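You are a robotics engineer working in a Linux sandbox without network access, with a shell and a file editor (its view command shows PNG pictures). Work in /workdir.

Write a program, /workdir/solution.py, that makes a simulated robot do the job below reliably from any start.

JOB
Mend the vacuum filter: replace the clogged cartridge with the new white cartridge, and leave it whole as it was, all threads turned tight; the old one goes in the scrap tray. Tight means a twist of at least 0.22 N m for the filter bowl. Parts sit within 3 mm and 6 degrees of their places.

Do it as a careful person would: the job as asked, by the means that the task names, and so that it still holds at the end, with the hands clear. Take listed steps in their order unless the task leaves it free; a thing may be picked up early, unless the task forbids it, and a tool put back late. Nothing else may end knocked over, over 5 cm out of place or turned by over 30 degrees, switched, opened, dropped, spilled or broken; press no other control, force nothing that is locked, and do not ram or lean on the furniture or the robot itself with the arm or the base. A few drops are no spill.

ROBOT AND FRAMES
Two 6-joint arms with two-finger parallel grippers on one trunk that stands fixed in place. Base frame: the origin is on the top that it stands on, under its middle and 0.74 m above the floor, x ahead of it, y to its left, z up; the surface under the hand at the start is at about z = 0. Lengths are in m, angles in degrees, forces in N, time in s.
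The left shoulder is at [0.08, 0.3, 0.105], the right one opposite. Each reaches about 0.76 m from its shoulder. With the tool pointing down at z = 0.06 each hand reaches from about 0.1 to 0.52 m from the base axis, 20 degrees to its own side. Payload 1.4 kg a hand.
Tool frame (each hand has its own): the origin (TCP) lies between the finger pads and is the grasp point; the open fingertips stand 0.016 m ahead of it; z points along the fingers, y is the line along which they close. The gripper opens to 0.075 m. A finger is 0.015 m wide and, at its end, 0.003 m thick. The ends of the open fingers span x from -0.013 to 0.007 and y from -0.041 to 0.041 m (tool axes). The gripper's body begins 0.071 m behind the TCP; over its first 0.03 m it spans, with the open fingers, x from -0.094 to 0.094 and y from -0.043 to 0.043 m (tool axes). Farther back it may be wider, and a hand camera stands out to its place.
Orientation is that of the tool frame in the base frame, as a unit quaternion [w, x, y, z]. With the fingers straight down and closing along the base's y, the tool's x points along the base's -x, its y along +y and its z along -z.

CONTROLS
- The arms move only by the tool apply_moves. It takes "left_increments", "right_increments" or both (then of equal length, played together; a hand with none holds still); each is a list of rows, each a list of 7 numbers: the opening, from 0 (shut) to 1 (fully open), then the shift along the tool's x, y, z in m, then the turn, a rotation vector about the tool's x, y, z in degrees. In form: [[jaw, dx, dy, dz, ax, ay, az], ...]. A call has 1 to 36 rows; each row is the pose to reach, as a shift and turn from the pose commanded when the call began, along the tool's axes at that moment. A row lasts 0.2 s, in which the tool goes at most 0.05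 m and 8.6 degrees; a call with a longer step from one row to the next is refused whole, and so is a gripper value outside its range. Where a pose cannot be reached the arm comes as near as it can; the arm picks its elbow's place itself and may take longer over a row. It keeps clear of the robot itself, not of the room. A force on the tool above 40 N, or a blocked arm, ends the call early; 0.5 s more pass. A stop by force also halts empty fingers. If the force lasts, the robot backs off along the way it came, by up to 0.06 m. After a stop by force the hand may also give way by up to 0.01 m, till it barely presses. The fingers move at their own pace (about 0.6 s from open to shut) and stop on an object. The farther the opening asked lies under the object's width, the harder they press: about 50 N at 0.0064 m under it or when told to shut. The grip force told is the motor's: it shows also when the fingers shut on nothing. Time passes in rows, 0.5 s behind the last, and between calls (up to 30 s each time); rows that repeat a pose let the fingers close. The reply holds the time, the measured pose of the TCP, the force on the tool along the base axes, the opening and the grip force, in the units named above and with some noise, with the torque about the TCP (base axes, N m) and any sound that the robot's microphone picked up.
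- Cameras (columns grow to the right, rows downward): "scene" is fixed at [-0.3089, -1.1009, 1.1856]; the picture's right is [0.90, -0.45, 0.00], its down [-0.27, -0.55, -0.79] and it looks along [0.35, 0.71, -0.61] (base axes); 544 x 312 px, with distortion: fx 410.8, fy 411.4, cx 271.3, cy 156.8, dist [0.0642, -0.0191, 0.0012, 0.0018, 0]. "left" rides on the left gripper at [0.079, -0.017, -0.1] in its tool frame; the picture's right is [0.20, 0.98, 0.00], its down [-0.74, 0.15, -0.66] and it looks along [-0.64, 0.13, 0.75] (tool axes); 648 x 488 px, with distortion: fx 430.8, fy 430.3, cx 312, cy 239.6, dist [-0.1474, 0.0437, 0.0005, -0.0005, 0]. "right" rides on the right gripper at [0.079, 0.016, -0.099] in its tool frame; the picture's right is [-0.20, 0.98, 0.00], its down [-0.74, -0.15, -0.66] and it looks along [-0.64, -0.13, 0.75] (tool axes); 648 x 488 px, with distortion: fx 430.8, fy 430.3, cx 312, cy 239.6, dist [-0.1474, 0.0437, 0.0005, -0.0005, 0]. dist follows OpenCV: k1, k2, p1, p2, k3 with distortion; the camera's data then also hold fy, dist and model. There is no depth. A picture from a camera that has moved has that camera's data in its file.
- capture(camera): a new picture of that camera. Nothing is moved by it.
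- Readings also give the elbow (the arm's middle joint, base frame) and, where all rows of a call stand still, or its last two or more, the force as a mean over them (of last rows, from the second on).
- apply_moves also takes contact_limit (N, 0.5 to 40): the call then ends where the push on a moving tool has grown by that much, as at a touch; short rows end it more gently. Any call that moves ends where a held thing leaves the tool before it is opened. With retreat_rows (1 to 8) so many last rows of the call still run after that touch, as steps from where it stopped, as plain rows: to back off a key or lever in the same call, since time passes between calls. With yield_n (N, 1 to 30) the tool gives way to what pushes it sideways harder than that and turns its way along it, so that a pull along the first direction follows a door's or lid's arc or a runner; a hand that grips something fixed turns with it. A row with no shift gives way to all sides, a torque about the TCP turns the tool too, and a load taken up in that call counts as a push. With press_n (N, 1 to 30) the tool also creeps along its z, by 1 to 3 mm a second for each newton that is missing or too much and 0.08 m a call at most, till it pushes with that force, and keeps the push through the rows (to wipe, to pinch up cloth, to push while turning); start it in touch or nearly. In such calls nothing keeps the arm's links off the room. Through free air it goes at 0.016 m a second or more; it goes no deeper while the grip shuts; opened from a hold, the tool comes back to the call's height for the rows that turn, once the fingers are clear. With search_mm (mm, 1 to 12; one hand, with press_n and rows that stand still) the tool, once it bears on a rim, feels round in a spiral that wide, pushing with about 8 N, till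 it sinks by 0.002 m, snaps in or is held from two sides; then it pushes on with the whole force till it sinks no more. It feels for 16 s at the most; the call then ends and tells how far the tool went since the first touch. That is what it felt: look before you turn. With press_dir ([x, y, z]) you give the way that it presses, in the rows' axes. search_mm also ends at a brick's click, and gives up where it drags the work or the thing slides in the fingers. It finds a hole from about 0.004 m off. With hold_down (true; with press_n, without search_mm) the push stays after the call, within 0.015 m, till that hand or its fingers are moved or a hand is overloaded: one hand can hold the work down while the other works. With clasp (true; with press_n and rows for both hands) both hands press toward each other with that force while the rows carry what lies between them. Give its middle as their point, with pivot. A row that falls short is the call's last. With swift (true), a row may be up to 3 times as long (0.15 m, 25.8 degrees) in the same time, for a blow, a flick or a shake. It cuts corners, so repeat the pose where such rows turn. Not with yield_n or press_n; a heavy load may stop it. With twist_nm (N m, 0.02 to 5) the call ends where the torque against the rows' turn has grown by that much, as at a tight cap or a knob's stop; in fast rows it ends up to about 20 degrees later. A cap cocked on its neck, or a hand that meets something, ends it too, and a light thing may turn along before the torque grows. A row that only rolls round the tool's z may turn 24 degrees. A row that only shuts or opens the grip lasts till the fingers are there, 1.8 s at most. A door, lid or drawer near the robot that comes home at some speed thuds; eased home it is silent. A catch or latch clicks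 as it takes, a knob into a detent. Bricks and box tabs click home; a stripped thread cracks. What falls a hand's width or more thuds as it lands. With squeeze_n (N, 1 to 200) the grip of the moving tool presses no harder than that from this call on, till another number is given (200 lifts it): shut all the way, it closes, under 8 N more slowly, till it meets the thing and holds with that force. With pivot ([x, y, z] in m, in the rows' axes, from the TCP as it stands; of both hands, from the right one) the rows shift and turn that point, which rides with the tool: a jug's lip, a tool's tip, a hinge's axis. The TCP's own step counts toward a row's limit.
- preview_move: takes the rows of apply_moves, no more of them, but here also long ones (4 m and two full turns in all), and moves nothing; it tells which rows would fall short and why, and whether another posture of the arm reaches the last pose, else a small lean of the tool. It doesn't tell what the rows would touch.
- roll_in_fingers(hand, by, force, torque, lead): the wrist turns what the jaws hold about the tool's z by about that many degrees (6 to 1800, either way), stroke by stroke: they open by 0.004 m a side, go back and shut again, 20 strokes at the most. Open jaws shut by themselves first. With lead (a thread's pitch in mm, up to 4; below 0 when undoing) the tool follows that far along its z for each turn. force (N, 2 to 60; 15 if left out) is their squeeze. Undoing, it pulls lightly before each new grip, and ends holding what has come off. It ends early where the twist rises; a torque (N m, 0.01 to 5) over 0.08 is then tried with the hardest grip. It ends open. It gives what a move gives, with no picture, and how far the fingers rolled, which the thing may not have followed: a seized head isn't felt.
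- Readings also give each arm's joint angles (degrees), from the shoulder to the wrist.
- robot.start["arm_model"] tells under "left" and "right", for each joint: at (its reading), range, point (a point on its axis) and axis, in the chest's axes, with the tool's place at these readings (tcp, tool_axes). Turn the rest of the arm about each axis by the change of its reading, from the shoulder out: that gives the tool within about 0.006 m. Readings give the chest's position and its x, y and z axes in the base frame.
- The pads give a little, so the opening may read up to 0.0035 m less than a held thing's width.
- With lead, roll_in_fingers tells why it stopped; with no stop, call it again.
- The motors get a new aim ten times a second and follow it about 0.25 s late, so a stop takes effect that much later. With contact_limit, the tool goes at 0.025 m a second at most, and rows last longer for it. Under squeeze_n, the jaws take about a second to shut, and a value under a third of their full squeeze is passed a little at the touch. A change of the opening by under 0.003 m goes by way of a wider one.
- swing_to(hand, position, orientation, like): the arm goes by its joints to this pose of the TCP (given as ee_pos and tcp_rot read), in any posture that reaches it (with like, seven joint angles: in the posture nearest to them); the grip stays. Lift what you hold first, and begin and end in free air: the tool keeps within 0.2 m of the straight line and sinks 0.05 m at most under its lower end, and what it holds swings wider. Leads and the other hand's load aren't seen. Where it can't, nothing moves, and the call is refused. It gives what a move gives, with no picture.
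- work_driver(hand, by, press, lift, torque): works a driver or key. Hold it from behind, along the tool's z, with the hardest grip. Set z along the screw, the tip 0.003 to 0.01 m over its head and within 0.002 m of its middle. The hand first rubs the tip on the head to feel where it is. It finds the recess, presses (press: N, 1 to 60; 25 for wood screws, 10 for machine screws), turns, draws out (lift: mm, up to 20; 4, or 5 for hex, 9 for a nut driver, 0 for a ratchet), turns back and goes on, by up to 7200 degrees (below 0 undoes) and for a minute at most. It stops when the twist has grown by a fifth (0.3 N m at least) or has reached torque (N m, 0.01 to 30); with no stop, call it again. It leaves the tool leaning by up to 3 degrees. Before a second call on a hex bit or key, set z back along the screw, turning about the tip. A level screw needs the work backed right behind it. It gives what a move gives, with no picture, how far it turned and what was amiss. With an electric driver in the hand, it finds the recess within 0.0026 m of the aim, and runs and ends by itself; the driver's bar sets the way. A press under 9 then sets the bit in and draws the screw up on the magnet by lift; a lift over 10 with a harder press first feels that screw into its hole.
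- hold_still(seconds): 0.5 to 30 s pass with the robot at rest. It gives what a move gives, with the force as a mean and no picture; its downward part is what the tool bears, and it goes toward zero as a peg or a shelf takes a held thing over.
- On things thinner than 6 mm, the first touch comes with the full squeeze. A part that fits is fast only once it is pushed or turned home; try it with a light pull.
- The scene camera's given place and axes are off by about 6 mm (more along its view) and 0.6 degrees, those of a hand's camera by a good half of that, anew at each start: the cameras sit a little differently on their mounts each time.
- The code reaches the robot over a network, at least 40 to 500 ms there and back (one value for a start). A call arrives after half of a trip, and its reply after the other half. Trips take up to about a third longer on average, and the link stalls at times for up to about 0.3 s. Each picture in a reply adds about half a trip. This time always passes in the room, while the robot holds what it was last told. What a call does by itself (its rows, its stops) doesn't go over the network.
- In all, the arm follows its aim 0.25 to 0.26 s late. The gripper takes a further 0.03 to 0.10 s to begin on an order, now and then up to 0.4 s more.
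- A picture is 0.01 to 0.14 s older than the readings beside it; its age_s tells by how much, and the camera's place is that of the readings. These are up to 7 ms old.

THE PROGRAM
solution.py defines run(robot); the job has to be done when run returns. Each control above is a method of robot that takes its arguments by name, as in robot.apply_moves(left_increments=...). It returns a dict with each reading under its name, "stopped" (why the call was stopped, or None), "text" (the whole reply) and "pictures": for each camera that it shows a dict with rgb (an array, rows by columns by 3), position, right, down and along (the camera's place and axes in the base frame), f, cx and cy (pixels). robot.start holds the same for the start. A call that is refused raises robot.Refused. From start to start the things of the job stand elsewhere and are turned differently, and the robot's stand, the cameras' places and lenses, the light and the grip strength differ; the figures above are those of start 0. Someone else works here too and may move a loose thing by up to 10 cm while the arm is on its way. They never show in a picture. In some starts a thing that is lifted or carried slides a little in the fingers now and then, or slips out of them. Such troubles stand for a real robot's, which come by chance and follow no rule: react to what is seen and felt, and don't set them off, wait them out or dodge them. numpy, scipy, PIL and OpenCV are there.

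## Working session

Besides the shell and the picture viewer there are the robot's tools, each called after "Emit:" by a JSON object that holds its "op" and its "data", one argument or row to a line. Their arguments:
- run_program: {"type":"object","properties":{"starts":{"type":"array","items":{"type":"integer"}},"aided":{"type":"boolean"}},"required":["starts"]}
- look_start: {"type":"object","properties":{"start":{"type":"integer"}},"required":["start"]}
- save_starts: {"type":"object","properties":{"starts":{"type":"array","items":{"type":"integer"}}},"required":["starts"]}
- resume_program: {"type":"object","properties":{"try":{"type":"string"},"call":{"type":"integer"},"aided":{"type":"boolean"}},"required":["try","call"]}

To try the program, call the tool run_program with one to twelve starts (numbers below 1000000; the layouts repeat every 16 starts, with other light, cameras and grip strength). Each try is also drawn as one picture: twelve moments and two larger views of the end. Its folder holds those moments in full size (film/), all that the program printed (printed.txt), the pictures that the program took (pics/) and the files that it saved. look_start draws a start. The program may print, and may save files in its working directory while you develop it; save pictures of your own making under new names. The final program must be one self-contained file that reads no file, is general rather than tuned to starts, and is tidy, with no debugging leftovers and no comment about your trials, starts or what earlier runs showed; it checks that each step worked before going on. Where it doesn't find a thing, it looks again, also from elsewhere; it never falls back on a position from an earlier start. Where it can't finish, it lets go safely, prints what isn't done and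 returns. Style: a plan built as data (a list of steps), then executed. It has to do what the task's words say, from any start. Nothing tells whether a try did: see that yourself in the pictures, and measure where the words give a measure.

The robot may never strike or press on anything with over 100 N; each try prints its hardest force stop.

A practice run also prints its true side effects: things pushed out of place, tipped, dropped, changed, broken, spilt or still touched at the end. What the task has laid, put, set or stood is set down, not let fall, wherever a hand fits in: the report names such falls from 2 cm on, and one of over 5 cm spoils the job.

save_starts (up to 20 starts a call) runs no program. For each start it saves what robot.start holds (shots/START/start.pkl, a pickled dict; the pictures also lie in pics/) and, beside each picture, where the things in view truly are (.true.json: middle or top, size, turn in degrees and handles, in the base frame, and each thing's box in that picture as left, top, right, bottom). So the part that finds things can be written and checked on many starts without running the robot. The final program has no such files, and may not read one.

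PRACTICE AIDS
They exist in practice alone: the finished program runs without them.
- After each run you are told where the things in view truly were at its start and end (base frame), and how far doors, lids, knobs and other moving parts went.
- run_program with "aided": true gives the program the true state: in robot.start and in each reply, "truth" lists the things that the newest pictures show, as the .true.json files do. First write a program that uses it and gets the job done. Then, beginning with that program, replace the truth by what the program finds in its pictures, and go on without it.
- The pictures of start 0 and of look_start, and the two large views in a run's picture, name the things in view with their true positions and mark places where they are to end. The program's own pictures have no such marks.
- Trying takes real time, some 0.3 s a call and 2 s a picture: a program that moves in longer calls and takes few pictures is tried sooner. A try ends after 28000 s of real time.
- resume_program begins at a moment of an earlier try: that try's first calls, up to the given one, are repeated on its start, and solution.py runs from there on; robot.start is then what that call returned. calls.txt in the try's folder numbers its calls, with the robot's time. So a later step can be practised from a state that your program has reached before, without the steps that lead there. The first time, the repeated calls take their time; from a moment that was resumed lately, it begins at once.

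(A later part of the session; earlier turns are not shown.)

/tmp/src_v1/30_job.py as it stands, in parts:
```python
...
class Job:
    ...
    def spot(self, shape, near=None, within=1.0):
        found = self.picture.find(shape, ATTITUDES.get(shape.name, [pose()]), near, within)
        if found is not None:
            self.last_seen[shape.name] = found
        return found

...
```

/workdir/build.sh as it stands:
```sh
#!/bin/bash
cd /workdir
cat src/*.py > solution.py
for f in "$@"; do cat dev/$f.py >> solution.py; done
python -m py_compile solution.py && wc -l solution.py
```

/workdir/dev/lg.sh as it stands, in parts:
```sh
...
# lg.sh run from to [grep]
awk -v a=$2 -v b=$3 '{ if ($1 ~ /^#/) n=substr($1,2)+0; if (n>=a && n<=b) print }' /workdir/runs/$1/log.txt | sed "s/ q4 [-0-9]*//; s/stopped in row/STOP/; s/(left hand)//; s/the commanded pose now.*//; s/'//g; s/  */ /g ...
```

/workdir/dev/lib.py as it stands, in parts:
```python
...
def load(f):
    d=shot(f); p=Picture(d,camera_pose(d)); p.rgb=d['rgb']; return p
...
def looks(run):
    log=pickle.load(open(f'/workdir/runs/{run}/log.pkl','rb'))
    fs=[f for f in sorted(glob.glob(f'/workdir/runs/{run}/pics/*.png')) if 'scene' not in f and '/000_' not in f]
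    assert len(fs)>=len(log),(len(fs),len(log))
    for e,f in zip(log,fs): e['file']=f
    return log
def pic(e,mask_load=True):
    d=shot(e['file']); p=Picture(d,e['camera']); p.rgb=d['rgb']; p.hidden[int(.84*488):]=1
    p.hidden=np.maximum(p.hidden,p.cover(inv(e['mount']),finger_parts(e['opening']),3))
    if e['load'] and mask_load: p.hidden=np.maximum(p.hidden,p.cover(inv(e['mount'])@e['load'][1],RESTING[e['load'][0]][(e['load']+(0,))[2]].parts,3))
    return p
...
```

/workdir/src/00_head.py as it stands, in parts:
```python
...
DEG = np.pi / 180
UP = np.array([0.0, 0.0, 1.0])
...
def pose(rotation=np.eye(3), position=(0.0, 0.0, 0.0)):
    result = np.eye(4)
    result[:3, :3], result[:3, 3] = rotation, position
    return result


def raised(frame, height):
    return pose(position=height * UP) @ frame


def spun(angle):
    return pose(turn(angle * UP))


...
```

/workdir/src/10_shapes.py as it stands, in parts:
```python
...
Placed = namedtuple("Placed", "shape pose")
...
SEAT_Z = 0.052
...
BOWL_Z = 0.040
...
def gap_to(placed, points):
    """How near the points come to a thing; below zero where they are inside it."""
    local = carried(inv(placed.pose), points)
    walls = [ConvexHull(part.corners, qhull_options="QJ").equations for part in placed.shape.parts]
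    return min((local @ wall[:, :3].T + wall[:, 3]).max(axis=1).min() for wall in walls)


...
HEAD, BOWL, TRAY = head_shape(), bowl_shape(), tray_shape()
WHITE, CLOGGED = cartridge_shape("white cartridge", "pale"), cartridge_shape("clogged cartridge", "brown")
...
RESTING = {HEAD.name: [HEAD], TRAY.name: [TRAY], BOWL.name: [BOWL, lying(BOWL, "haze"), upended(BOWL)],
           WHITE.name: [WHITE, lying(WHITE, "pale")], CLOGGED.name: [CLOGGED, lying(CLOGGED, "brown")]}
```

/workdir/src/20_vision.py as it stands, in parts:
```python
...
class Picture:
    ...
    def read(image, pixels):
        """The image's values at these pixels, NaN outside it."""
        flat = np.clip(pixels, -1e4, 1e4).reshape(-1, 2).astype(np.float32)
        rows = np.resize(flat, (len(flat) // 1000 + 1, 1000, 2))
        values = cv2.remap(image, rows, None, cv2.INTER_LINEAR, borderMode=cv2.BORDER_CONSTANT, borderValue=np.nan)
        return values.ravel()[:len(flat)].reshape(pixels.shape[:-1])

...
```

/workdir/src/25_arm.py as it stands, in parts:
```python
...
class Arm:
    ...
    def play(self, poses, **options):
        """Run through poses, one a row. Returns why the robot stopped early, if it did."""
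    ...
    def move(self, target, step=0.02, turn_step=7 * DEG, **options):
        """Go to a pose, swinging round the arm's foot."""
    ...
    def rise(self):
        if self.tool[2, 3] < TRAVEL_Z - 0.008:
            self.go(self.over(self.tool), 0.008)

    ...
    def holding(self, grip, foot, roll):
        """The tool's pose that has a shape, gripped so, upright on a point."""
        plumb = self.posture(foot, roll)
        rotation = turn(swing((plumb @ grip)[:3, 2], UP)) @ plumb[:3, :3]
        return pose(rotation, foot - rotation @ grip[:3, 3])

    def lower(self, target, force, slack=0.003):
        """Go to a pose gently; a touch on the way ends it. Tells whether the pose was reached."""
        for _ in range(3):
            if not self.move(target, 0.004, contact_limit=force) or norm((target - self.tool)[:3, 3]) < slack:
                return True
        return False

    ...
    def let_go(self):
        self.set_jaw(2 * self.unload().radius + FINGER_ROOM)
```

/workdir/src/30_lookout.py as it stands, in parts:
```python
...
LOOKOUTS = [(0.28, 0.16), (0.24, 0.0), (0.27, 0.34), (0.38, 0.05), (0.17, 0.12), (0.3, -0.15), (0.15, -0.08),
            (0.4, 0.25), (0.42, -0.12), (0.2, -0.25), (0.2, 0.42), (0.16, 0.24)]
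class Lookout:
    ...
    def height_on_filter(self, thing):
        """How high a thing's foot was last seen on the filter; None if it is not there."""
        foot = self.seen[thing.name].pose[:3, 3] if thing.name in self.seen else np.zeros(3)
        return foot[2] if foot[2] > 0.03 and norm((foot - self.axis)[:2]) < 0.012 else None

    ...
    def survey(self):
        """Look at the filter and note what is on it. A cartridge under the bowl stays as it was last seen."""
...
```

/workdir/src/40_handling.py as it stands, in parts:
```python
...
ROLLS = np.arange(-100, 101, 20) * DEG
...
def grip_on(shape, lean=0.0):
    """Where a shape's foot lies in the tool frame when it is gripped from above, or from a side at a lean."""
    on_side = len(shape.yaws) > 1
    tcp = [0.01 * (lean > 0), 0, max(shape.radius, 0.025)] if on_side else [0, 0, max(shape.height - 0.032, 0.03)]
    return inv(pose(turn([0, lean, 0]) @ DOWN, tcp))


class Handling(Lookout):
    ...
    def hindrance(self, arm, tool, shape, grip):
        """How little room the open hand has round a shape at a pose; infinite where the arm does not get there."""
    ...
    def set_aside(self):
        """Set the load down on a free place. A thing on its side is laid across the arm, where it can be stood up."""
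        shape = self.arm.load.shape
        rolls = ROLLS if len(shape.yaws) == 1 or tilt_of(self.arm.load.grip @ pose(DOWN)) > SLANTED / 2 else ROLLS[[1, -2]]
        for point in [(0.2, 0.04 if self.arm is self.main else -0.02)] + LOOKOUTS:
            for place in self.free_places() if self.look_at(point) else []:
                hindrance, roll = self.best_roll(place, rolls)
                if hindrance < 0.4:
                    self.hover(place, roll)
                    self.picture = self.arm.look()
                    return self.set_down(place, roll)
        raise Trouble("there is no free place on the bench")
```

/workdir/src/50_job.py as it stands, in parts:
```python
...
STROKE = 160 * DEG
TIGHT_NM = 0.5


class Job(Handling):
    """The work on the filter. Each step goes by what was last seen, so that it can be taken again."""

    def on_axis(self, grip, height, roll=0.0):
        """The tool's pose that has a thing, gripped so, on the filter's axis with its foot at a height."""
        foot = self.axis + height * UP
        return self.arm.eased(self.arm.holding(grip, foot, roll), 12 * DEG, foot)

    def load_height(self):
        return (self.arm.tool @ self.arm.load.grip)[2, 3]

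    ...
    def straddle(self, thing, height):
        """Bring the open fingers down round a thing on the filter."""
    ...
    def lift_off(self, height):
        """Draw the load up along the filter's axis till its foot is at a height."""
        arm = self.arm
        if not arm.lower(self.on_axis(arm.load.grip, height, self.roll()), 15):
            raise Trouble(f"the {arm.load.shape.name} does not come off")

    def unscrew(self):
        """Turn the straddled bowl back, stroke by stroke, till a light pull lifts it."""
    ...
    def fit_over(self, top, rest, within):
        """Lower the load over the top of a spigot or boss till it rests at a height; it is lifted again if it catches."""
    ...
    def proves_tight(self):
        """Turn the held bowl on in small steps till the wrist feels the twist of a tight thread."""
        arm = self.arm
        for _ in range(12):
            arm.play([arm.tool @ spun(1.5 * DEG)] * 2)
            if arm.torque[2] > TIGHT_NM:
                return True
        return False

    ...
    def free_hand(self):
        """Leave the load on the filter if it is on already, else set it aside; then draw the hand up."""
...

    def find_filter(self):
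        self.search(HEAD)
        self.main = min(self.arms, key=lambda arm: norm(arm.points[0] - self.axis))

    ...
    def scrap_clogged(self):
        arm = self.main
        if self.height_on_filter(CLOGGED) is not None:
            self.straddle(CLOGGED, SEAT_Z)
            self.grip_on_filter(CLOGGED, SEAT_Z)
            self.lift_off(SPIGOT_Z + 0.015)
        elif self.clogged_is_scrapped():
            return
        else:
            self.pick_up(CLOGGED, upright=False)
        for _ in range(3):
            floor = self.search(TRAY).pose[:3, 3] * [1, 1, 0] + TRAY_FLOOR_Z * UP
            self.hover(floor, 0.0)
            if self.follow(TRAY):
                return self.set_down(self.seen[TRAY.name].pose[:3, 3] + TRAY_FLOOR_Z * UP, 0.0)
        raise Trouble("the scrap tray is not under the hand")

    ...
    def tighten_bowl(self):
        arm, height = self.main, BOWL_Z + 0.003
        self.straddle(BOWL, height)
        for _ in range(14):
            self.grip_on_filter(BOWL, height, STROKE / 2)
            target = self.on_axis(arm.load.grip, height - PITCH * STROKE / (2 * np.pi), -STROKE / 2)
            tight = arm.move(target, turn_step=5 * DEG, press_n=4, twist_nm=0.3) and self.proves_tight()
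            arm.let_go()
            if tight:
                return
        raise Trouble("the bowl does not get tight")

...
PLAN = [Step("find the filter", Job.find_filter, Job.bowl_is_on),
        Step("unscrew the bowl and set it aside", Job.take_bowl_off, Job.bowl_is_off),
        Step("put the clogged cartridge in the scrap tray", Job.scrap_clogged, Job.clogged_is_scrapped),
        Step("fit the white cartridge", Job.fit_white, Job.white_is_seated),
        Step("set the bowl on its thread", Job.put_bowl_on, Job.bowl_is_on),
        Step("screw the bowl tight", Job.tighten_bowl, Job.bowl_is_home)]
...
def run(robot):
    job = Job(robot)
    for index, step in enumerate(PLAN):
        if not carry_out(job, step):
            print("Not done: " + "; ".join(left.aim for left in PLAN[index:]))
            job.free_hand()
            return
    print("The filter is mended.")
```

Emit:
{"op": "run_program", "data": {
  "starts": [10,4],
  "aided": true
}}

```text
start 10: the program ran to its end; ended at 571 s after 280 calls; force stops 0; side effects: lf new is still touched; picture: runs/012_start10/film.png
truly, at the start (base frame, m): white cartridge middle [0.344, -0.152, 0.024], turned -100.0 degrees; filter bowl middle [0.32, 0.1, 0.074], turned -90.0 degrees; clogged cartridge middle [0.32, 0.1, 0.076], turned -90.0 degrees; scrap tray top [0.289, 0.266, 0.004], turned -77.0 degrees; scrap tray middle [0.289, 0.266, 0.018], turned -77.0 degrees; red cap middle [0.31, 0.395, 0.008], turned -180.0 degrees; blue plug middle [0.37, 0.454, 0.008], turned -90.0 degrees; leaflet middle [0.522, 0.066, 0.133], turned -96.0 degrees; blue plug middle [0.37, 0.542, 0.008], turned -90.0 degrees; blue lead middle [0.254, 0.498, 0.003]; black plug middle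 [0.37, 0.59, 0.008], turned -90.0 degrees; black lead middle [0.254, 0.634, 0.003]
truly, at the end (base frame, m): white cartridge middle [0.148, 0.144, 0.142], turned -50.0 degrees; filter bowl middle [0.146, 0.005, 0.034], turned -169.0 degrees; clogged cartridge middle [0.289, 0.266, 0.028], turned -61.0 degrees; scrap tray top [0.289, 0.266, 0.004], turned -77.0 degrees; scrap tray middle [0.289, 0.266, 0.018], turned -77.0 degrees; blue lead middle [0.254, 0.498, 0.003]; leaflet middle [0.522, 0.066, 0.133], turned -96.0 degrees; black plug middle [0.37, 0.59, 0.008], turned -90.0 degrees; black lead middle [0.254, 0.634, 0.003]; black plug middle [0.37, 0.678, 0.008], turned -90.0 degrees
['fit the white cartridge: there is no free place on the bench', 'fit the white cartridge: there is no free place on the bench', 'fit the white cartridge: there is no free place on the bench', 'Not done: fit the white cartridge; set the bowl on its thread; screw the bowl tight', 'Traceback (most recent call last):', '<run_path>.Trouble: there is no free place on the bench']

start 4: the program ran to its end; ended at 439 s after 219 calls; force stops 0; side effects: none; picture: runs/012_start4/film.png
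truly, at the start (base frame, m): white cartridge middle [0.393, 0.065, 0.024], turned -118.0 degrees; filter bowl middle [0.32, 0.1, 0.074], turned -90.0 degrees; clogged cartridge middle [0.32, 0.1, 0.076], turned -90.0 degrees; scrap tray top [0.321, 0.272, 0.004], turned -102.0 degrees; scrap tray middle [0.321, 0.272, 0.018], turned -102.0 degrees; red cap middle [0.31, 0.395, 0.008], turned -180.0 degrees; blue plug middle [0.37, 0.454, 0.008], turned -90.0 degrees; leaflet middle [0.561, 0.133, 0.133], turned -84.0 degrees; blue plug middle [0.37, 0.542, 0.008], turned -90.0 degrees; blue lead middle [0.254, 0.498, 0.003]; black plug middle [0.37, 0.59, 0.008], turned -90.0 degrees; black lead middle [0.254, 0.634, 0.003]; black plug middle [0.37, 0.678, 0.008], turned -90.0 degrees
truly, at the end (base frame, m): white cartridge middle [0.32, 0.1, 0.076], turned -140.0 degrees; filter bowl middle [0.32, 0.1, 0.074], turned -141.0 degrees; clogged cartridge middle [0.321, 0.273, 0.028], turned -53.0 degrees; scrap tray top [0.321, 0.272, 0.004], turned -102.0 degrees; scrap tray middle [0.321, 0.272, 0.018], turned -102.0 degrees; leaflet middle [0.561, 0.133, 0.133], turned -84.0 degrees; blue plug middle [0.37, 0.454, 0.008], turned -90.0 degrees; blue lead middle [0.254, 0.498, 0.003]
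['fit the white cartridge: the white cartridge is no longer where it was', 'The filter is mended.']
```

```bash
cd /workdir; grep -vE "^  #[0-9]+ [lr] " runs/012_start10/log.txt | awk '/STEP fit/{f=1} f' | grep -v "load white" | sed "s/'//g; s/  */ /g; s/\[ /[/g" | cut -c1-170 | head -90
```

```text
 STEP fit the white cartridge
 #95 look l tool [276.8 141.3 155.6] (w, ([344, -152, 24], -100.0, 0)) (b, ([146, 5, 34], -169.0, 0)) (c, ([289, 266, 28], -61.0, 0))
 level -> [322. 104. 0.] yaw 0.7 slant [0.7 -2. ] lift -0.2 roll -0 last fit 0.99 204
 match_on_filter (bowl, None)
 match_on_filter (clogg, None)
 match_on_filter (white, None)
 #97 look l tool [250.8 177.6 154.6] (w, ([344, -152, 24], -100.0, 0)) (b, ([146, 5, 34], -169.0, 0)) (c, ([289, 266, 28], -61.0, 0))
 found white h0 [350.8 -146.1 -0.7] [-0.1 -0.1 -0. ] 0.98 49
 best_grasp left lean 0 cost inf roll -100
 best_grasp right lean 0 cost 0.50 roll 60
 #101 look r tool [317. -165.5 154.5] (w, ([344, -152, 24], -100.0, 0)) (b, ([146, 5, 34], -169.0, 0)) (c, ([289, 266, 28], -61.0, 0))
 found white h0 [341.3 -139. 2. ] [3.9 0.3 -0. ] 0.90 86
 best_grasp left lean 0 cost inf roll -100
 best_grasp right lean 0 cost 0.38 roll 0
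 #105 look r tool [340.5 -139.6 80.6] (w, ([344, -152, 24], -100.0, 0)) (b, ([146, 5, 34], -169.0, 0)) (c, ([289, 266, 28], -61.0, 0))
 level -> [340. -148.3 0. ] yaw 29.8 slant [-3.4 1.6] lift -0.2 roll 0 last fit 0.93 123
 #108 look r tool [340.8 -148.3 29.6] (w, ([344, -152, 24], -100.0, 0)) (b, ([146, 5, 34], -169.0, 0)) (c, ([289, 266, 28], -61.0, 0))
 level -> [341.1 -148.4 0. ] yaw 29.8 slant [-3.8 1.8] lift -0.8 roll 1 last fit 0.86 137
 #111 look r tool [340.6 -147.2 68.1] (w, ([344, -152, 63], -100.0, 0)) (b, ([146, 5, 34], -169.0, 0)) (c, ([289, 266, 28], -61.0, 0))
 #114 look r tool [184.2 -53.1 154. ] (w, ([193, -58, 147], -67.0, 0)) (b, ([146, 5, 34], -169.0, 0)) (c, ([289, 266, 28], -61.0, 0))
 best_roll [270. -50. 0.] cost 0.45 roll 0
 best_roll [290. -30. 0.] cost 0.50 roll 0
 best_roll [230. -70. 0.] cost 0.45 roll 0
 best_roll [250. -50. 0.] cost 0.49 roll 20
 best_roll [270. -30. 0.] cost 0.51 roll 0
 best_roll [310. -10. 0.] cost 0.51 roll 0
 #116 look r tool [248.9 93.8 157.8] (w, ([256, 90, 148], -65.0, 12)) (b, ([146, 5, 34], -169.0, 0)) (c, ([289, 266, 28], -61.0, 0))
 #118 look r tool [220.1 -30.3 152. ] (w, ([226, -34, 146], -70.0, 0)) (b, ([146, 5, 34], -169.0, 0)) (c, ([289, 266, 28], -61.0, 0))
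 best_roll [270. -50. 0.] cost 0.45 roll -20
 best_roll [290. -30. 0.] cost 0.50 roll 0
 best_roll [270. -30. 0.] cost 0.48 roll 0
 best_roll [250. -50. 0.] cost 0.44 roll 0
 best_roll [250. -30. 0.] cost 0.44 roll 0
 best_roll [310. -10. 0.] cost 0.50 roll 0
 #120 look r tool [219.2 192.5 155.4] (w, ([226, 191, 142], -56.0, 29)) (b, ([146, 5, 34], -169.0, 0)) (c, ([289, 266, 28], -61.0, 0))
 #122 look r tool [332.3 -2.8 154.7] (w, ([335, -5, 147], -82.0, 12)) (b, ([146, 5, 34], -169.0, 0)) (c, ([289, 266, 28], -61.0, 0))
 best_roll [310. -10. 0.] cost 0.52 roll 20
 #124 look r tool [157.4 69.1 155.8] (w, ([166, 65, 147], -55.0, 6)) (b, ([146, 5, 34], -169.0, 0)) (c, ([289, 266, 28], -61.0, 0))
 best_roll [290. -30. 0.] cost 0.51 roll -20
 best_roll [290. -10. 0.] cost 0.52 roll 0
 best_roll [270. -30. 0.] cost 0.52 roll -20
 best_roll [270. -10. 0.] cost 0.51 roll -20
 #126 look r tool [269.5 -169.8 156.6] (w, ([272, -174, 152], -98.0, 1)) (b, ([146, 5, 34], -169.0, 0)) (c, ([289, 266, 28], -61.0, 0))
 best_roll [290. -30. 0.] cost 0.43 roll 0
 best_roll [270. -50. 0.] cost 0.43 roll 0
 best_roll [270. -30. 0.] cost 0.43 roll 0
 best_roll [250. -50. 0.] cost 0.43 roll 0
 best_roll [310. -10. 0.] cost 0.49 roll 20
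 best_roll [290. -10. 0.] cost 0.44 roll 20
 #128 look r tool [135.2 -117.1 154.2] (w, ([146, -122, 148], -62.0, 0)) (b, ([146, 5, 34], -169.0, 0)) (c, ([289, 266, 28], -61.0, 0))
 best_roll [270. -50. 0.] cost 0.50 roll 0
 best_roll [290. -30. 0.] cost 0.50 roll 0
 best_roll [250. -50. 0.] cost 0.51 roll 0
 best_roll [230. -70. 0.] cost 0.51 roll 0
 best_roll [270. -30. 0.] cost 0.51 roll 0
 best_roll [150. -90. 0.] cost 0.45 roll 0
 #130 look r tool [315.3 119.2 154.4] (w, ([320, 118, 143], -69.0, 30)) (b, ([146, 5, 34], -169.0, 0)) (c, ([289, 266, 28], -61.0, 0))
 #132 look r tool [373.1 -140.4 156.9] (w, ([374, -143, 151], -103.0, 6)) (b, ([146, 5, 34], -169.0, 0)) (c, ([289, 266, 28], -61.0, 0))
 best_roll [310. -10. 0.] cost 0.50 roll 0
 #134 look r tool [196.3 -286.9 154.2] (w, ([200, -291, 150], -25.0, 7)) (b, ([146, 5, 34], -169.0, 0)) (c, ([289, 266, 28], -61.0, 0))
 #136 look r tool [139.2 146.8 155.5] (w, ([147, 144, 144], -50.0, 17)) (b, ([146, 5, 34], -169.0, 0)) (c, ([289, 266, 28], -61.0, 0))
fit the white cartridge: there is no free place on the bench
 #138 look r tool [185.3 -53.7 153.8] (w, ([193, -58, 147], -66.0, 0)) (b, ([146, 5, 34], -169.0, 0)) (c, ([289, 266, 28], -61.0, 0))
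 best_roll [270. -50. 0.] cost 0.45 roll 0
 best_roll [290. -30. 0.] cost 0.50 roll 0
 best_roll [230. -70. 0.] cost 0.45 roll 0
 best_roll [250. -50. 0.] cost 0.50 roll 20
 best_roll [270. -30. 0.] cost 0.51 roll 0
 best_roll [310. -10. 0.] cost 0.51 roll 0
 #140 look r tool [248.8 93.4 156.2] (w, ([255, 90, 147], -66.0, 12)) (b, ([146, 5, 34], -169.0, 0)) (c, ([289, 266, 28], -61.0, 0))
 #142 look r tool [222.5 -30. 156.2] (w, ([229, -34, 150], -71.0, 0)) (b, ([146, 5, 34], -169.0, 0)) (c, ([289, 266, 28], -61.0, 0))
 best_roll [270. -50. 0.] cost 0.45 roll 0
 best_roll [290. -30. 0.] cost 0.50 roll 20
 best_roll [270. -30. 0.] cost 0.46 roll 0
 best_roll [250. -50. 0.] cost 0.44 roll 0
 best_roll [250. -30. 0.] cost 0.44 roll 0
 best_roll [310. -10. 0.] cost 0.51 roll 0
 #144 look r tool [218. 192.3 155.6] (w, ([225, 191, 143], -56.0, 30)) (b, ([146, 5, 34], -169.0, 0)) (c, ([289, 266, 28], -61.0, 0))
 #146 look r tool [329.3 -3.3 152.1] (w, ([332, -6, 144], -82.0, 12)) (b, ([146, 5, 34], -169.0, 0)) (c, ([289, 266, 28], -61.0, 0))
 best_roll [310. -10. 0.] cost 0.51 roll 0
 #148 look r tool [159.8 66.2 154.8] (w, ([168, 62, 146], -55.0, 6)) (b, ([146, 5, 34], -169.0, 0)) (c, ([289, 266, 28], -61.0, 0))
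 best_roll [290. -30. 0.] cost 0.52 roll -20
 best_roll [290. -10. 0.] cost 0.52 roll 0
 best_roll [270. -30. 0.] cost 0.52 roll -20
 best_roll [270. -10. 0.] cost 0.51 roll 0
 #150 look r tool [267.4 -168.2 156.7] (w, ([270, -173, 152], -98.0, 0)) (b, ([146, 5, 34], -169.0, 0)) (c, ([289, 266, 28], -61.0, 0))
 best_roll [290. -30. 0.] cost 0.43 roll 0
 best_roll [270. -50. 0.] cost 0.43 roll 0
 best_roll [270. -30. 0.] cost 0.43 roll 0
 best_roll [250. -50. 0.] cost 0.43 roll 0
```

```bash
cd /workdir; awk '/STEP fit/{f=1} /STEP screw/{f=0} f' runs/012_start4/log.txt | sed "s/'//g; s/  */ /g; s/\[ /[/g; s/ q4.*q6 [-0-9]*//; s/stopped in row.*/STOP/; s/ (c,.*//; s/Tz [-0-9.]*//; s/contact_limit/cl/" | cut -c1-150 | head -120
```

```text
 STEP fit the white cartridge
 #97 l t201 11r j0.72 [-24.9 -160. -7.4] [1.6 -1.7 32.7] p [291.9 116.3 154.7] F [-4.0, 4.2, -3.4]  w54.2 
 #98 look l tool [288.1 116.5 154.8] (w, ([393, 65, 24], -118.0, 0)) (b, ([158, -17, 34], -171.0, 0))
 level -> [316.3 92.6 0. ] yaw -1.3 slant [-3. 2.6] lift -1.4 roll 0 last fit 0.98 205
 match_on_filter (bowl, None)
 match_on_filter (clogg, None)
 match_on_filter (white, None)
 #99 l t203 5r j0.72 [-59.7 17.4 2.6] [-0.1 -5.2 -2.8] p [349.4 91.7 156.9] F [-3.7, 2.2, -2.9]  w54.2 
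 #100 look l tool [345. 91.5 155.3] (w, ([393, 65, 24], -118.0, 0)) (b, ([158, -17, 34], -171.0, 0))
 found white h0 [390.6 57.5 0.8] [-0.3 -0.3 0. ] 0.96 88
 best_grasp left lean 0 cost 0.46 roll -20
 #101 l t205 1r j0.72 [0. 0. 0.] [-0. 0. -0.] p [349.4 91.7 157. ] F [-2.9, 1.5, -1.3]  w54.2 
 #102 l t207 4r j0.72 [-56.4 -2.4 8.1] [-0.1 -1.5 20. ] p [393.7 56.6 156. ] F [-4.8, 4.3, -3.4]  w54.2 
 #103 l t209 5r j0.72 [10.3 -7.7 73.5] [2.3 7. 0.3] p [394. 55.9 82.4] F [2.8, -3.6, 1.4]  w54.2 
 #104 look l tool [389.8 57.7 80.5] (w, ([411, 116, 24], -120.0, 0)) (b, ([158, -17, 34], -171.0, 0))
fit the white cartridge: the white cartridge is no longer where it was
 #105 l t211 5r j0.72 [-1.5 4.9 -74.7] [-2.3 -6.8 -0. ] p [395.2 56.4 155.7] F [-3.0, 2.6, -3.4]  w54.2 
 #106 l t213 8r j0.72 [106. -52.8 -21. ] [1.4 6.6 -17.6] p [289.8 116.6 157.2] F [5.0, -3.2, 2.6]  w54.2 
 #107 look l tool [285.4 116.8 155.6] (w, ([411, 116, 24], -120.0, 0)) (b, ([158, -17, 34], -171.0, 0))
 level -> [316. 92.4 0. ] yaw -1.4 slant [-2.9 2.7] lift -1.6 roll 0 last fit 0.98 209
 match_on_filter (bowl, None)
 match_on_filter (clogg, None)
 match_on_filter (white, None)
 #108 look l tool [285.4 116.8 155.4] (w, ([411, 116, 24], -120.0, 0)) (b, ([158, -17, 34], -171.0, 0))
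 level -> [316. 92.4 0. ] yaw -1.4 slant [-2.9 2.7] lift -1.7 roll 0 last fit 0.97 207
 match_on_filter (bowl, None)
 match_on_filter (clogg, None)
 match_on_filter (white, None)
 #109 l t216 5r j0.72 [-64.4 17.8 3.8] [-0.2 -6. -2.8] p [350.5 90.3 157.2] F [-3.7, 2.0, -1.1]  w54.2 
 #110 look l tool [346.9 89.8 155.2] (w, ([411, 116, 24], -120.0, 0)) (b, ([158, -17, 34], -171.0, 0))
 found white h0 [409. 108.1 0.7] [-0.1 -0.1 -0. ] 0.90 85
 best_grasp left lean 0 cost 0.39 roll 20
 #111 l t218 1r j0.72 [0. 0. 0.] [0. 0. -0.] p [351. 89.9 157.3] F [-1.9, 1.7, -2.4]  w54.2 
 #112 l t220 5r j0.72 [-37. 52. 8.7] [-1.4 1.2 -27.3] p [414.4 109.1 157.2] F [-7.0, 3.4, -4.0]  w54.2 
 #113 l t222 5r j0.72 [13.6 0.2 74.3] [-1.9 5.2 -0.2] p [409.2 110.4 82.4] F [0.9, -0.8, 0.7]  w54.2 
 #114 l t223 1r j0.72 [-3.2 -0.4 0.9] [0. -0.4 0.3] p [412.2 109.6 80.9] F [-4.2, 2.0, -0.8]  w54.2 
 #115 look l tool [408.2 108.1 79.3] (w, ([411, 116, 24], -120.0, 0)) (b, ([158, -17, 34], -171.0, 0))
 level -> [407. 107.9 0. ] yaw -8.8 slant [-3.1 2.8] lift -0.4 roll 20 last fit 0.96 123
 #116 l t224 1r j0.72 [1.9 -0.8 12.5] [0.1 -0.4 0.2] p [412.4 109.1 67.9] F [5.1, -3.4, 1.0]  w54.2 
 #117 l t225 1r j0.72 [1.2 0. -0.4] [0. -0. -0.3] p [411.2 109.6 68.2] F [0.8, -0.9, 0.0]  w54.2 
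 #118 l t228 11r j0.72 [3.1 -1.6 37.7] [0. -0.2 0.2] {cl: 12} p [409.8 109.8 32.1] F [-6.3, 2.3, 2.7]  w54.2 
 #119 look l tool [406.2 108.1 32. ] (w, ([411, 116, 24], -120.0, 0)) (b, ([158, -17, 34], -171.0, 0))
 level -> [406.9 107. 0. ] yaw -8.8 slant [-3.2 2.8] lift -0.1 roll 20 last fit 0.96 157
 #120 l t231 1r j0.00 [0. -0. 0.] [-0. -0. -0.] {squeeze_n: 30} p [410.4 108.9 30.4] F [0.1, 0.2, 1.4]  w34.9 
 #121 l t232 5r j0.00 [-2.7 1.3 -39.9] [0. 0. -0.] p [410. 109.6 68.7] F [-0.9, 0.5, -2.2]  w34.9 
 load white [-1.1 0.1 29.5] [0. 0. 0.2] fit 0.73 121 foot [407.8 108.3 39.2]
 #122 look l tool [406.6 108.5 68.6] (w, ([412, 116, 63], -120.0, 0)) (b, ([158, -17, 34], -171.0, 0))
 #123 l t235 6r j0.00 [-5.9 2.9 -86.3] [1.6 -4.6 0. ] p [409.7 109.2 156.4] F [-6.4, 3.4, -3.7]  w34.9 
 #124 l t237 6r j0.00 [86.7 -30.3 -11.7] [0.3 4.4 30.2] p [320.1 93.7 155.6] F [4.0, -3.8, 1.4]  w34.7 
 #125 l t238 2r j0.00 [2.3 -3.4 33.9] [-0.3 0.2 0.2] p [317.7 92.2 121.3] F [3.5, -3.5, 2.2]  w34.7 
 load white [-1.5 0.1 29.5] [-0.1 -0.1 0.2] fit 0.55 91 foot [314.9 91.2 91.8]
 #126 look l tool [313.7 92.1 121.3] (w, ([319, 99, 114], -140.0, 0)) (b, ([158, -17, 34], -171.0, 0))
 level -> [316. 91.9 0. ] yaw -1.2 slant [-3.1 2.8] lift -1.7 roll 0 last fit 0.98 237
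 #127 l t240 4r j0.00 [0.1 0.6 11.2] [0.2 0.3 -0.2] {cl: 12} p [318.5 92.9 110.3] F [4.8, -4.6, 0.8]  w34.7 
 load white [-1.6 0.2 29.6] [-0.2 -0.1 0.2] fit 0.53 88 foot [315.4 92.3 79. ]
 #128 look l tool [314.1 93.1 108.6] (w, ([319, 99, 103], -140.0, 0)) (b, ([158, -17, 34], -171.0, 0))
 level -> [316.5 93.1 0. ] yaw -1.1 slant [-3. 2.8] lift -1.7 roll -0 last fit 0.99 244
 #129 l t242 1r j0.00 [-0.2 1.3 2.1] [0.3 -0.1 -0.3] {cl: 12} p [319.5 93.9 108.4] F [-0.8, -0.3, 0.7]  w34.7 
 load white [-1.8 0.2 29.6] [-0.2 -0.2 0.2] fit 0.53 88 foot [317. 93.3 77.6]
 #130 look l tool [315.6 94.3 107.2] (w, ([320, 99, 102], -140.0, 0)) (b, ([158, -17, 34], -171.0, 0))
 level -> [316.6 93.6 0. ] yaw -1.1 slant [-3. 2.8] lift -1.5 roll -0 last fit 0.98 246
 #131 l t245 9r j0.00 [1.9 -1.5 31.7] [0. 0.2 -0.1] {cl: 9} p [319.4 94.1 82.8] F [-3.1, 2.5, 0.6]  w34.7 STOP
 load white [-1.4 0.1 29.4] [-0.1 -0. 0.2] fit 0.58 95 foot [316.2 93.6 51.9]
 #132 look l tool [315.1 94.5 81.3] (w, ([320, 100, 76], -140.0, 0)) (b, ([158, -17, 34], -171.0, 0))
 level -> [316.2 93.4 0. ] yaw -1.1 slant [-3. 2.8] lift -1.1 roll 0 last fit 0.99 277
 #133 l t247 2r j0.00 [0.3 -0.3 6. ] [-0. -0. -0.] {cl: 15} p [319.4 94.2 82.6] F [-2.9, 1.7, -0.4]  w34.7 STOP
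 #134 l t249 1r j0.72 [0. 0. -0.] [-0. 0. -0.] p [319.1 94.4 82. ] F [-0.4, 0.0, 1.3]  w54.1 
 #135 l t250 5r j0.72 [-3.5 3.8 -73.9] [-0.1 -0.1 0. ] p [320.2 94.1 155.9] F [-4.8, 4.7, -3.7]  w54.1 
 #136 l t252 2r j0.72 [37.3 -0.4 -2. ] [-0.1 -0.1 -0. ] p [290.8 117.4 156.1] F [3.9, -3.0, 2.0]  w54.1 
 #137 look l tool [286.6 117.6 155.1] (w, ([320, 100, 76], -140.0, 0)) (b, ([158, -17, 34], -171.0, 0))
 level -> [316.4 93. 0. ] yaw -1.2 slant [-3. 2.7] lift -1.7 roll -0 last fit 0.99 207
 match_on_filter (bowl, None)
 match_on_filter (clogg, None)
 match_on_filter (white, 0.72 79 z51.6)
 STEP set the bowl on its thread
 #138 l t255 11r j0.72 [43.7 -178.8 -11.5] [1.5 -1.9 35.6] p [143.8 4.7 156.1] F [1.6, -4.9, 2.1]  w54.1 
 #139 look l tool [140.4 7. 154.8] (w, ([320, 100, 76], -140.0, 0)) (b, ([158, -17, 34], -171.0, 0))
 found bowl h0 [150.4 -29.2 2.5] [-0.8 0.1 0. ] 0.93 121
 best_grasp left lean 0 cost 0.00 roll 0
 #140 l t257 1r j0.96 [0. 0. 0.] [-0. 0. -0.] p [144.1 4.7 156.2] F [-1.0, 0.4, 0.2]  w72.2 
 #141 l t258 2r j0.96 [-37.4 -0.9 1.1] [0. -0.1 0.1] p [154.1 -30.9 157.3] F [-2.0, 6.2, -3.6]  w72.2 
 #142 l t260 4r j0.96 [2.1 -4. 55.4] [0. -0.1 0.1] p [152.1 -31.7 100.9] F [1.3, -3.0, 1.1]  w72.2 
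 #143 look l tool [148.9 -29.3 99.1] (w, ([320, 100, 76], -140.0, 0)) (b, ([158, -17, 34], -171.0, 0))
 level -> [149.7 -28.4 0. ] yaw -74.6 slant [-2.6 3.3] lift -4.1 roll 0 last fit 0.79 155
 #144 l t261 1r j0.96 [1. 0.6 8.8] [0.5 -0.7 0.1] p [153.1 -30.7 92.7] F [0.8, -6.8, 1.4]  w72.2 
 #145 l t265 15r j0.96 [3.3 -3.2 52.4] [0.2 0.2 -0.2] {cl: 12} p [153.1 -31.2 40.9] F [-0.3, -0.1, 0.7]  w72.2 
 #146 look l tool [149.9 -29.5 37.2] (w, ([320, 100, 76], -140.0, 0)) (b, ([158, -17, 34], -171.0, 0))
 level -> [150.3 -29. 0. ] yaw -74.6 slant [-2.5 3.5] lift -4.1 roll -0 last fit 0.80 231
 #147 l t268 1r j0.00 [0. 0. 0.] [0. 0. -0.] {squeeze_n: 30} p [152.6 -31.2 40.5] F [0.1, 0.9, -0.3]  w51.9 
 #148 l t270 6r j0.00 [-2.2 1.9 -39.9] [0. -0. 0.] p [153.2 -31.6 78.6] F [-1.2, 1.2, -2.4]  w51.9 
 load bowl [0.1 -0.1 36.1] [0. -0.2 -0.1] fit 0.95 301 foot [149.8 -29.3 38.2]
 #149 look l tool [149.9 -29.5 74.3] (w, ([320, 100, 76], -140.0, 0)) (b, ([158, -18, 72], -171.0, 0))
 #150 l t272 6r j0.00 [-4.6 3.7 -80.4] [0.1 -0.2 -0. ] p [152.9 -30.8 159.8] F [-0.5, 2.2, -2.0]  w51.9 
 #151 l t276 12r j0.00 [76.6 193.1 11.8] [-2.1 1.7 -36.1] p [320.5 94.1 151.5] F [-3.3, 2.2, -2.8]  w51.3 
 load bowl [-0.2 0. 36.3] [0.1 -0.3 -0.1] fit 0.82 259 foot [316.3 92.9 111.8]
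 #152 look l tool [316.3 93. 148.1] (w, ([320, 100, 76], -140.0, 0)) (b, ([320, 100, 149], -139.0, 1))
 level -> [316.3 92.3 0. ] yaw -1.2 slant [-2.9 2.8] lift -1.5 roll 0 last fit 0.99 204
 #153 l t278 2r j0.00 [-0.1 -0.9 6.4] [-0.7 0.8 0.5] {cl: 12} p [320.1 92.6 145.7] F [1.2, 0.9, 2.5]  w51.3 
 load bowl [-0.1 0. 36.3] [0.1 -0.2 -0.1] fit 0.82 257 foot [315.9 92.3 108.1]
 #154 look l tool [315.9 92.2 144.4] (w, ([320, 100, 76], -140.0, 0)) (b, ([320, 100, 143], -140.0, 0))
 level -> [315.7 92.2 0. ] yaw -1.4 slant [-3. 2.7] lift -1.3 roll 0 last fit 0.99 206
 #155 l t282 12r j0.00 [1.9 -2.4 42.2] [-0.1 0.1 0. ] {cl: 10} p [319.6 92.9 103.6] F [2.2, -1.8, 0.9]  w51.3 
 load bowl [-0.8 0.1 40.1] [-0. -1.3 -0.1] fit 0.65 199 foot [315.3 91.6 62.1]
 #156 look l tool [314.7 92. 102.2] (w, ([320, 100, 76], -140.0, 0)) (b, ([319, 100, 96], -140.0, 1))
 level -> [315.5 91.8 0. ] yaw -1.3 slant [-3.1 2.7] lift -1.5 roll 0 last fit 0.97 240
 #157 l t283 1r j0.00 [-0.7 0.1 3. ] [-0.1 1.1 0. ] {cl: 12} p [319.7 91.8 100.5] F [0.2, 1.0, 0.6]  w51.3 
 load bowl [-0.9 0.2 40.2] [-0.1 -1.4 -0.1] fit 0.60 183 foot [315.5 92.2 58.8]
 #158 look l tool [315.4 92.1 99. ] (w, ([320, 100, 76], -140.0, 0)) (b, ([320, 99, 93], -140.0, 0))
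 level -> [315.3 92.4 0. ] yaw -1.3 slant [-3.1 2.6] lift -1.3 roll -0 last fit 0.98 246
 #159 l t286 6r j0.00 [0.6 -1. 19. ] [0.1 0.3 -0.1] {cl: 9} p [320.3 92.7 87.3] F [2.0, -1.5, 3.2]  w51.3 STOP
 load bowl [-1. 0.1 40.2] [0. -1.7 -0.1] fit 0.51 154 foot [316.4 93. 45.8]
 #160 look l tool [316.2 93. 86. ] (w, ([320, 100, 76], -140.0, 0)) (b, ([320, 100, 80], -140.0, 0))
 level -> [316. 92.9 0. ] yaw -1.2 slant [-3. 2.8] lift -1.1 roll -0 last fit 0.98 247
 #161 l t288 1r j0.96 [-0. -0. 0.] [-0. -0. -0.] p [320.4 92.9 87.5] F [-2.0, 1.5, -0.8]  w72.3 
 #162 l t290 5r j0.96 [-1.1 3.8 -68.5] [0.1 -1.8 -0. ] p [320.3 93.4 154.9] F [-4.3, 2.2, -2.4]  w72.3 
 #163 l t291 2r j0.96 [37.6 -0.3 -2.9] [-0. -0.2 0. ] p [290.2 116.4 156.9] F [4.3, -2.4, 2.0]  w72.3 
 #164 look l tool [285.8 116.2 155.7] (w, ([320, 100, 76], -140.0, 0)) (b, ([320, 100, 80], -140.0, 0))
 level -> [315.9 92.2 0. ] yaw -1.4 slant [-2.9 2.8] lift -1.7 roll 0 last fit 0.99 231
 match_on_filter (bowl, 0.54 98 z45.7)
```

```bash
cd /workdir; python - <<'EOF'
s=open('src/10_shapes.py').read()
s=s.replace('ConvexHull(part.corners, qhull_options="QJ").equations','ConvexHull(np.vstack([part.corners, part.corners - 0.001 * UP])).equations')
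open('src/10_shapes.py','w').write(s)
s=open('src/40_handling.py').read()
s=s.replace('''        for point in [(0.2, 0.04 if self.arm is self.main else -0.02)] + LOOKOUTS:
''','''        for point in [(0.2, 0.04), (0.28, -0.04), (0.2, -0.08)] + [(0.3, 0.1), (0.28, 0.24)] * (self.arm is self.main):
''')
open('src/40_handling.py','w').write(s)
s=open('src/50_job.py').read()
s=s.replace('''        arm = self.main
        self.survey()
        if self.height_on_filter(WHITE)''','''        arm = self.main
        if self.height_on_filter(WHITE)''')
s=s.replace('''    def on_axis(''','''    felt_tight = False

    def on_axis(''')
s=s.replace('''        self.straddle(BOWL, height)
        for _ in range(14):''','''        self.straddle(BOWL, height)
        if self.felt_tight and (self.height_on_filter(BOWL) or 0.0) > BOWL_Z + 0.002:
            self.felt_tight = False
            self.unscrew()
            self.lift_off(SEAT_Z + 0.012)
            self.fit_over(SEAT_Z, BOWL_Z + 0.006, 0.0008)
            arm.let_go()
        for _ in range(14):''')
s=s.replace('''            tight = arm.move(target, turn_step=5 * DEG, press_n=4, twist_nm=0.3) and self.proves_tight()
            arm.let_go()
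            if tight:''','''            self.felt_tight = arm.move(target, turn_step=5 * DEG, press_n=4, twist_nm=0.3) and self.proves_tight()
            arm.let_go()
            if self.felt_tight:''')
s=s.replace('''    def find_filter(self):''','''    def set_down_here(self):
        arm = self.arm
        if arm.load is not None:
            arm.lower(raised(arm.tool, -self.load_height() - 0.005), 9)
            arm.let_go()
        arm.rise()

    def give_up(self):
        for way in (self.free_hand, self.set_down_here):
            try:
                return way()
            except Trouble as trouble:
                print(f"letting go: {trouble}")

    def find_filter(self):''')
s=s.replace('''            print("Not done: " + "; ".join(left.aim for left in PLAN[index:]))
            job.free_hand()
''','''            job.give_up()
            print("Not done: " + "; ".join(left.aim for left in PLAN[index:]))
''')
open('src/50_job.py','w').write(s)
EOF
./build.sh hooks; cat > dev/v.sh <<'EOF'
#!/bin/bash
# v.sh run from to : compact log
awk -v a=$2 -v b=$3 '{ if ($1 ~ /^#/) n=substr($1,2)+0; if (n>=a && n<=b) print }' /workdir/runs/$1/log.txt | sed "s/'//g; s/  */ /g; s/\[ /[/g; s/ q4.*q6 [-0-9]*//; s/stopped in row [0-9]* (.* hand): /STOP /; s/contact_limit/cl/; s/the force on the tool changed.*//; s/; the commanded.*//; s/-0\. /0 /g; s/\. / /g" | cut -c1-${W:-160}
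EOF
chmod +x dev/v.sh; W=190 dev/v.sh 012_start4 205 219 | grep -v look; python - <<'EOF'
exec(open('dev/lib.py').read())
class R: start=pickle.load(open('shots/4/start.pkl','rb'))
j=Job(R); L=looks('010_start0'); e=L[1]; j.picture=pic(e); j.spot(HEAD)
j.seen[BOWL.name]=Placed(BOWL,pose(position=[.2,-.1,0]))
for off in ([.073,-.035,0],[-.12,-.02,0]):
    j.seen[WHITE.name]=Placed(WHITE,pose(position=j.axis+off))
    for roll in ROLLS: print('%.0f %.2f'%(roll/DEG,j.hindrance(j.arm,j.arm.holding(grip_on(WHITE),j.seen[WHITE.name].pose[:3,3],roll),WHITE,grip_on(WHITE))),end='; ')
    print()
for w in RESTING.values():
    for sh in w: print(sh.name,gap_to(Placed(sh,pose()),np.array([[.15,0,.016]])),end='; ')
EOF
```

```text
1220 solution.py
 #205 l t420 34r j0.00 [4.9 -1.6 0.7] [0.2 1.2 160.4] {press_n: 4, twist_nm: 0.3} p [319.6 92.6 82.1] F [-2.0, 4.6, -2.6] Tz -0.24 w51.4 STOP the torque grew by the amount asked
 #206 l t422 2r j0.00 [-0.1 -0.1 0 ] [0 0 1.5] p [319.2 92.2 82.2] F [4.6, -1.6, 3.1] Tz 0.13 w51.4 
 #207 l t423 2r j0.00 [-0.1 -0.1 0 ] [0 0 1.5] p [318.8 92 81.7] F [3.5, 0.8, 3.0] Tz 0.31 w51.4 
 #208 l t424 2r j0.00 [-0.1 -0.1 0 ] [0 0 1.5] p [318.6 91.9 81.7] F [2.2, 2.8, 2.4] Tz 0.36 w51.4 
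 #209 l t425 2r j0.00 [-0.1 -0.1 0 ] [0 0 1.5] p [318.9 91.8 81.8] F [0.5, 3.1, 0.8] Tz 0.4 w51.4 
 #210 l t427 2r j0.00 [-0.1 -0.1 0 ] [0 0 1.5] p [318.9 91.7 82 ] F [7.2, -1.7, 3.7] Tz 0.44 w51.4 
 #211 l t428 2r j0.00 [-0.1 -0.1 0 ] [0 0 1.5] p [318.9 91.8 82 ] F [4.1, -1.4, 2.8] Tz 0.44 w51.4 
 #212 l t429 2r j0.00 [-0.1 -0.1 0 ] [0 0 1.5] p [318.9 91.7 82.1] F [4.6, -0.9, 3.9] Tz 0.42 w51.4 
 #213 l t430 2r j0.00 [-0.1 -0.1 0 ] [0 0 1.5] p [318.9 91.7 82.1] F [4.6, -1.7, 3.6] Tz 0.45 w51.4 
 #214 l t431 2r j0.00 [-0.1 -0.1 0 ] [0 0 1.5] p [318.9 91.7 82.2] F [5.3, -1.8, 4.2] Tz 0.44 w51.4 
 #215 l t433 2r j0.00 [-0.1 -0.1 0 ] [0 0 1.5] p [318.7 91.7 82.1] F [3.0, 0.8, 2.1] Tz 0.6 w51.4 
 #216 l t434 1r j0.96 [0 0 0.] [0 0 0.] p [318.6 91.7 81.3] F [2.3, -1.2, 0.1] Tz 0.07 w72.3 
 #217 l t436 5r j0.96 [1.7 6.3 -74.7] [0.8 -0.4 0 ] p [318.6 91.5 156.6] F [-4.1, 3.5, -2.7] Tz 0.04 w72.3 
 #218 l t438 9r j0.96 [23.4 -29.2 -1.1] [-0.2 -0.3 -55 ] p [290.6 116.7 155.4] F [2.8, -2.6, 2.6] Tz -0.02 w72.3 
 level -> [317.2 93.7 0 ] yaw -1.0 slant [-2.9 2.7] lift -1.9 roll -0 last fit 0.99 225
 match_on_filter (bowl, 0.65 114 z40.3)
The filter is mended.
-100 0.50; -80 0.37; -60 0.46; -40 0.66; -20 0.78; 0 0.95; 20 0.99; 40 0.94; 60 0.37; 80 0.31; 100 0.41; 
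-100 0.18; -80 0.17; -60 0.11; -40 0.10; -20 0.11; 0 0.13; 20 0.16; 40 0.17; 60 0.17; 80 0.19; 100 0.14; 
filter 0.08970000716846233; scrap tray 0.0953; bowl 0.12213793220440507; bowl 0.11599999999999999; bowl 0.12213793220440507; white cartridge 0.1319169496521434; white cartridge 0.12619999999999998; clogged cartridge 0.1319169496521434; clogged cartridge 0.12619999999999998; 
```

```bash
cd /workdir; python - <<'EOF'
s=open('src/50_job.py').read()
s=s.replace("TIGHT_NM = 0.5\n","# Twists as the wrist reads them, its own friction of up to about 0.15 N m included.\nTIGHT_NM, HOME_NM = 0.4, 0.6\n")
s=s.replace('''        for _ in range(12):
            arm.play([arm.tool @ spun(1.5 * DEG)] * 2)
            if arm.torque[2] > TIGHT_NM:
                return True
        return False''','''        for _ in range(16):
            arm.play([arm.tool @ spun(1.5 * DEG)] * 2)
            if arm.torque[2] > HOME_NM:
                break
        return arm.torque[2] > TIGHT_NM''')
open('src/50_job.py','w').write(s)
EOF
./build.sh hooks
```

```text
1221 solution.py
```

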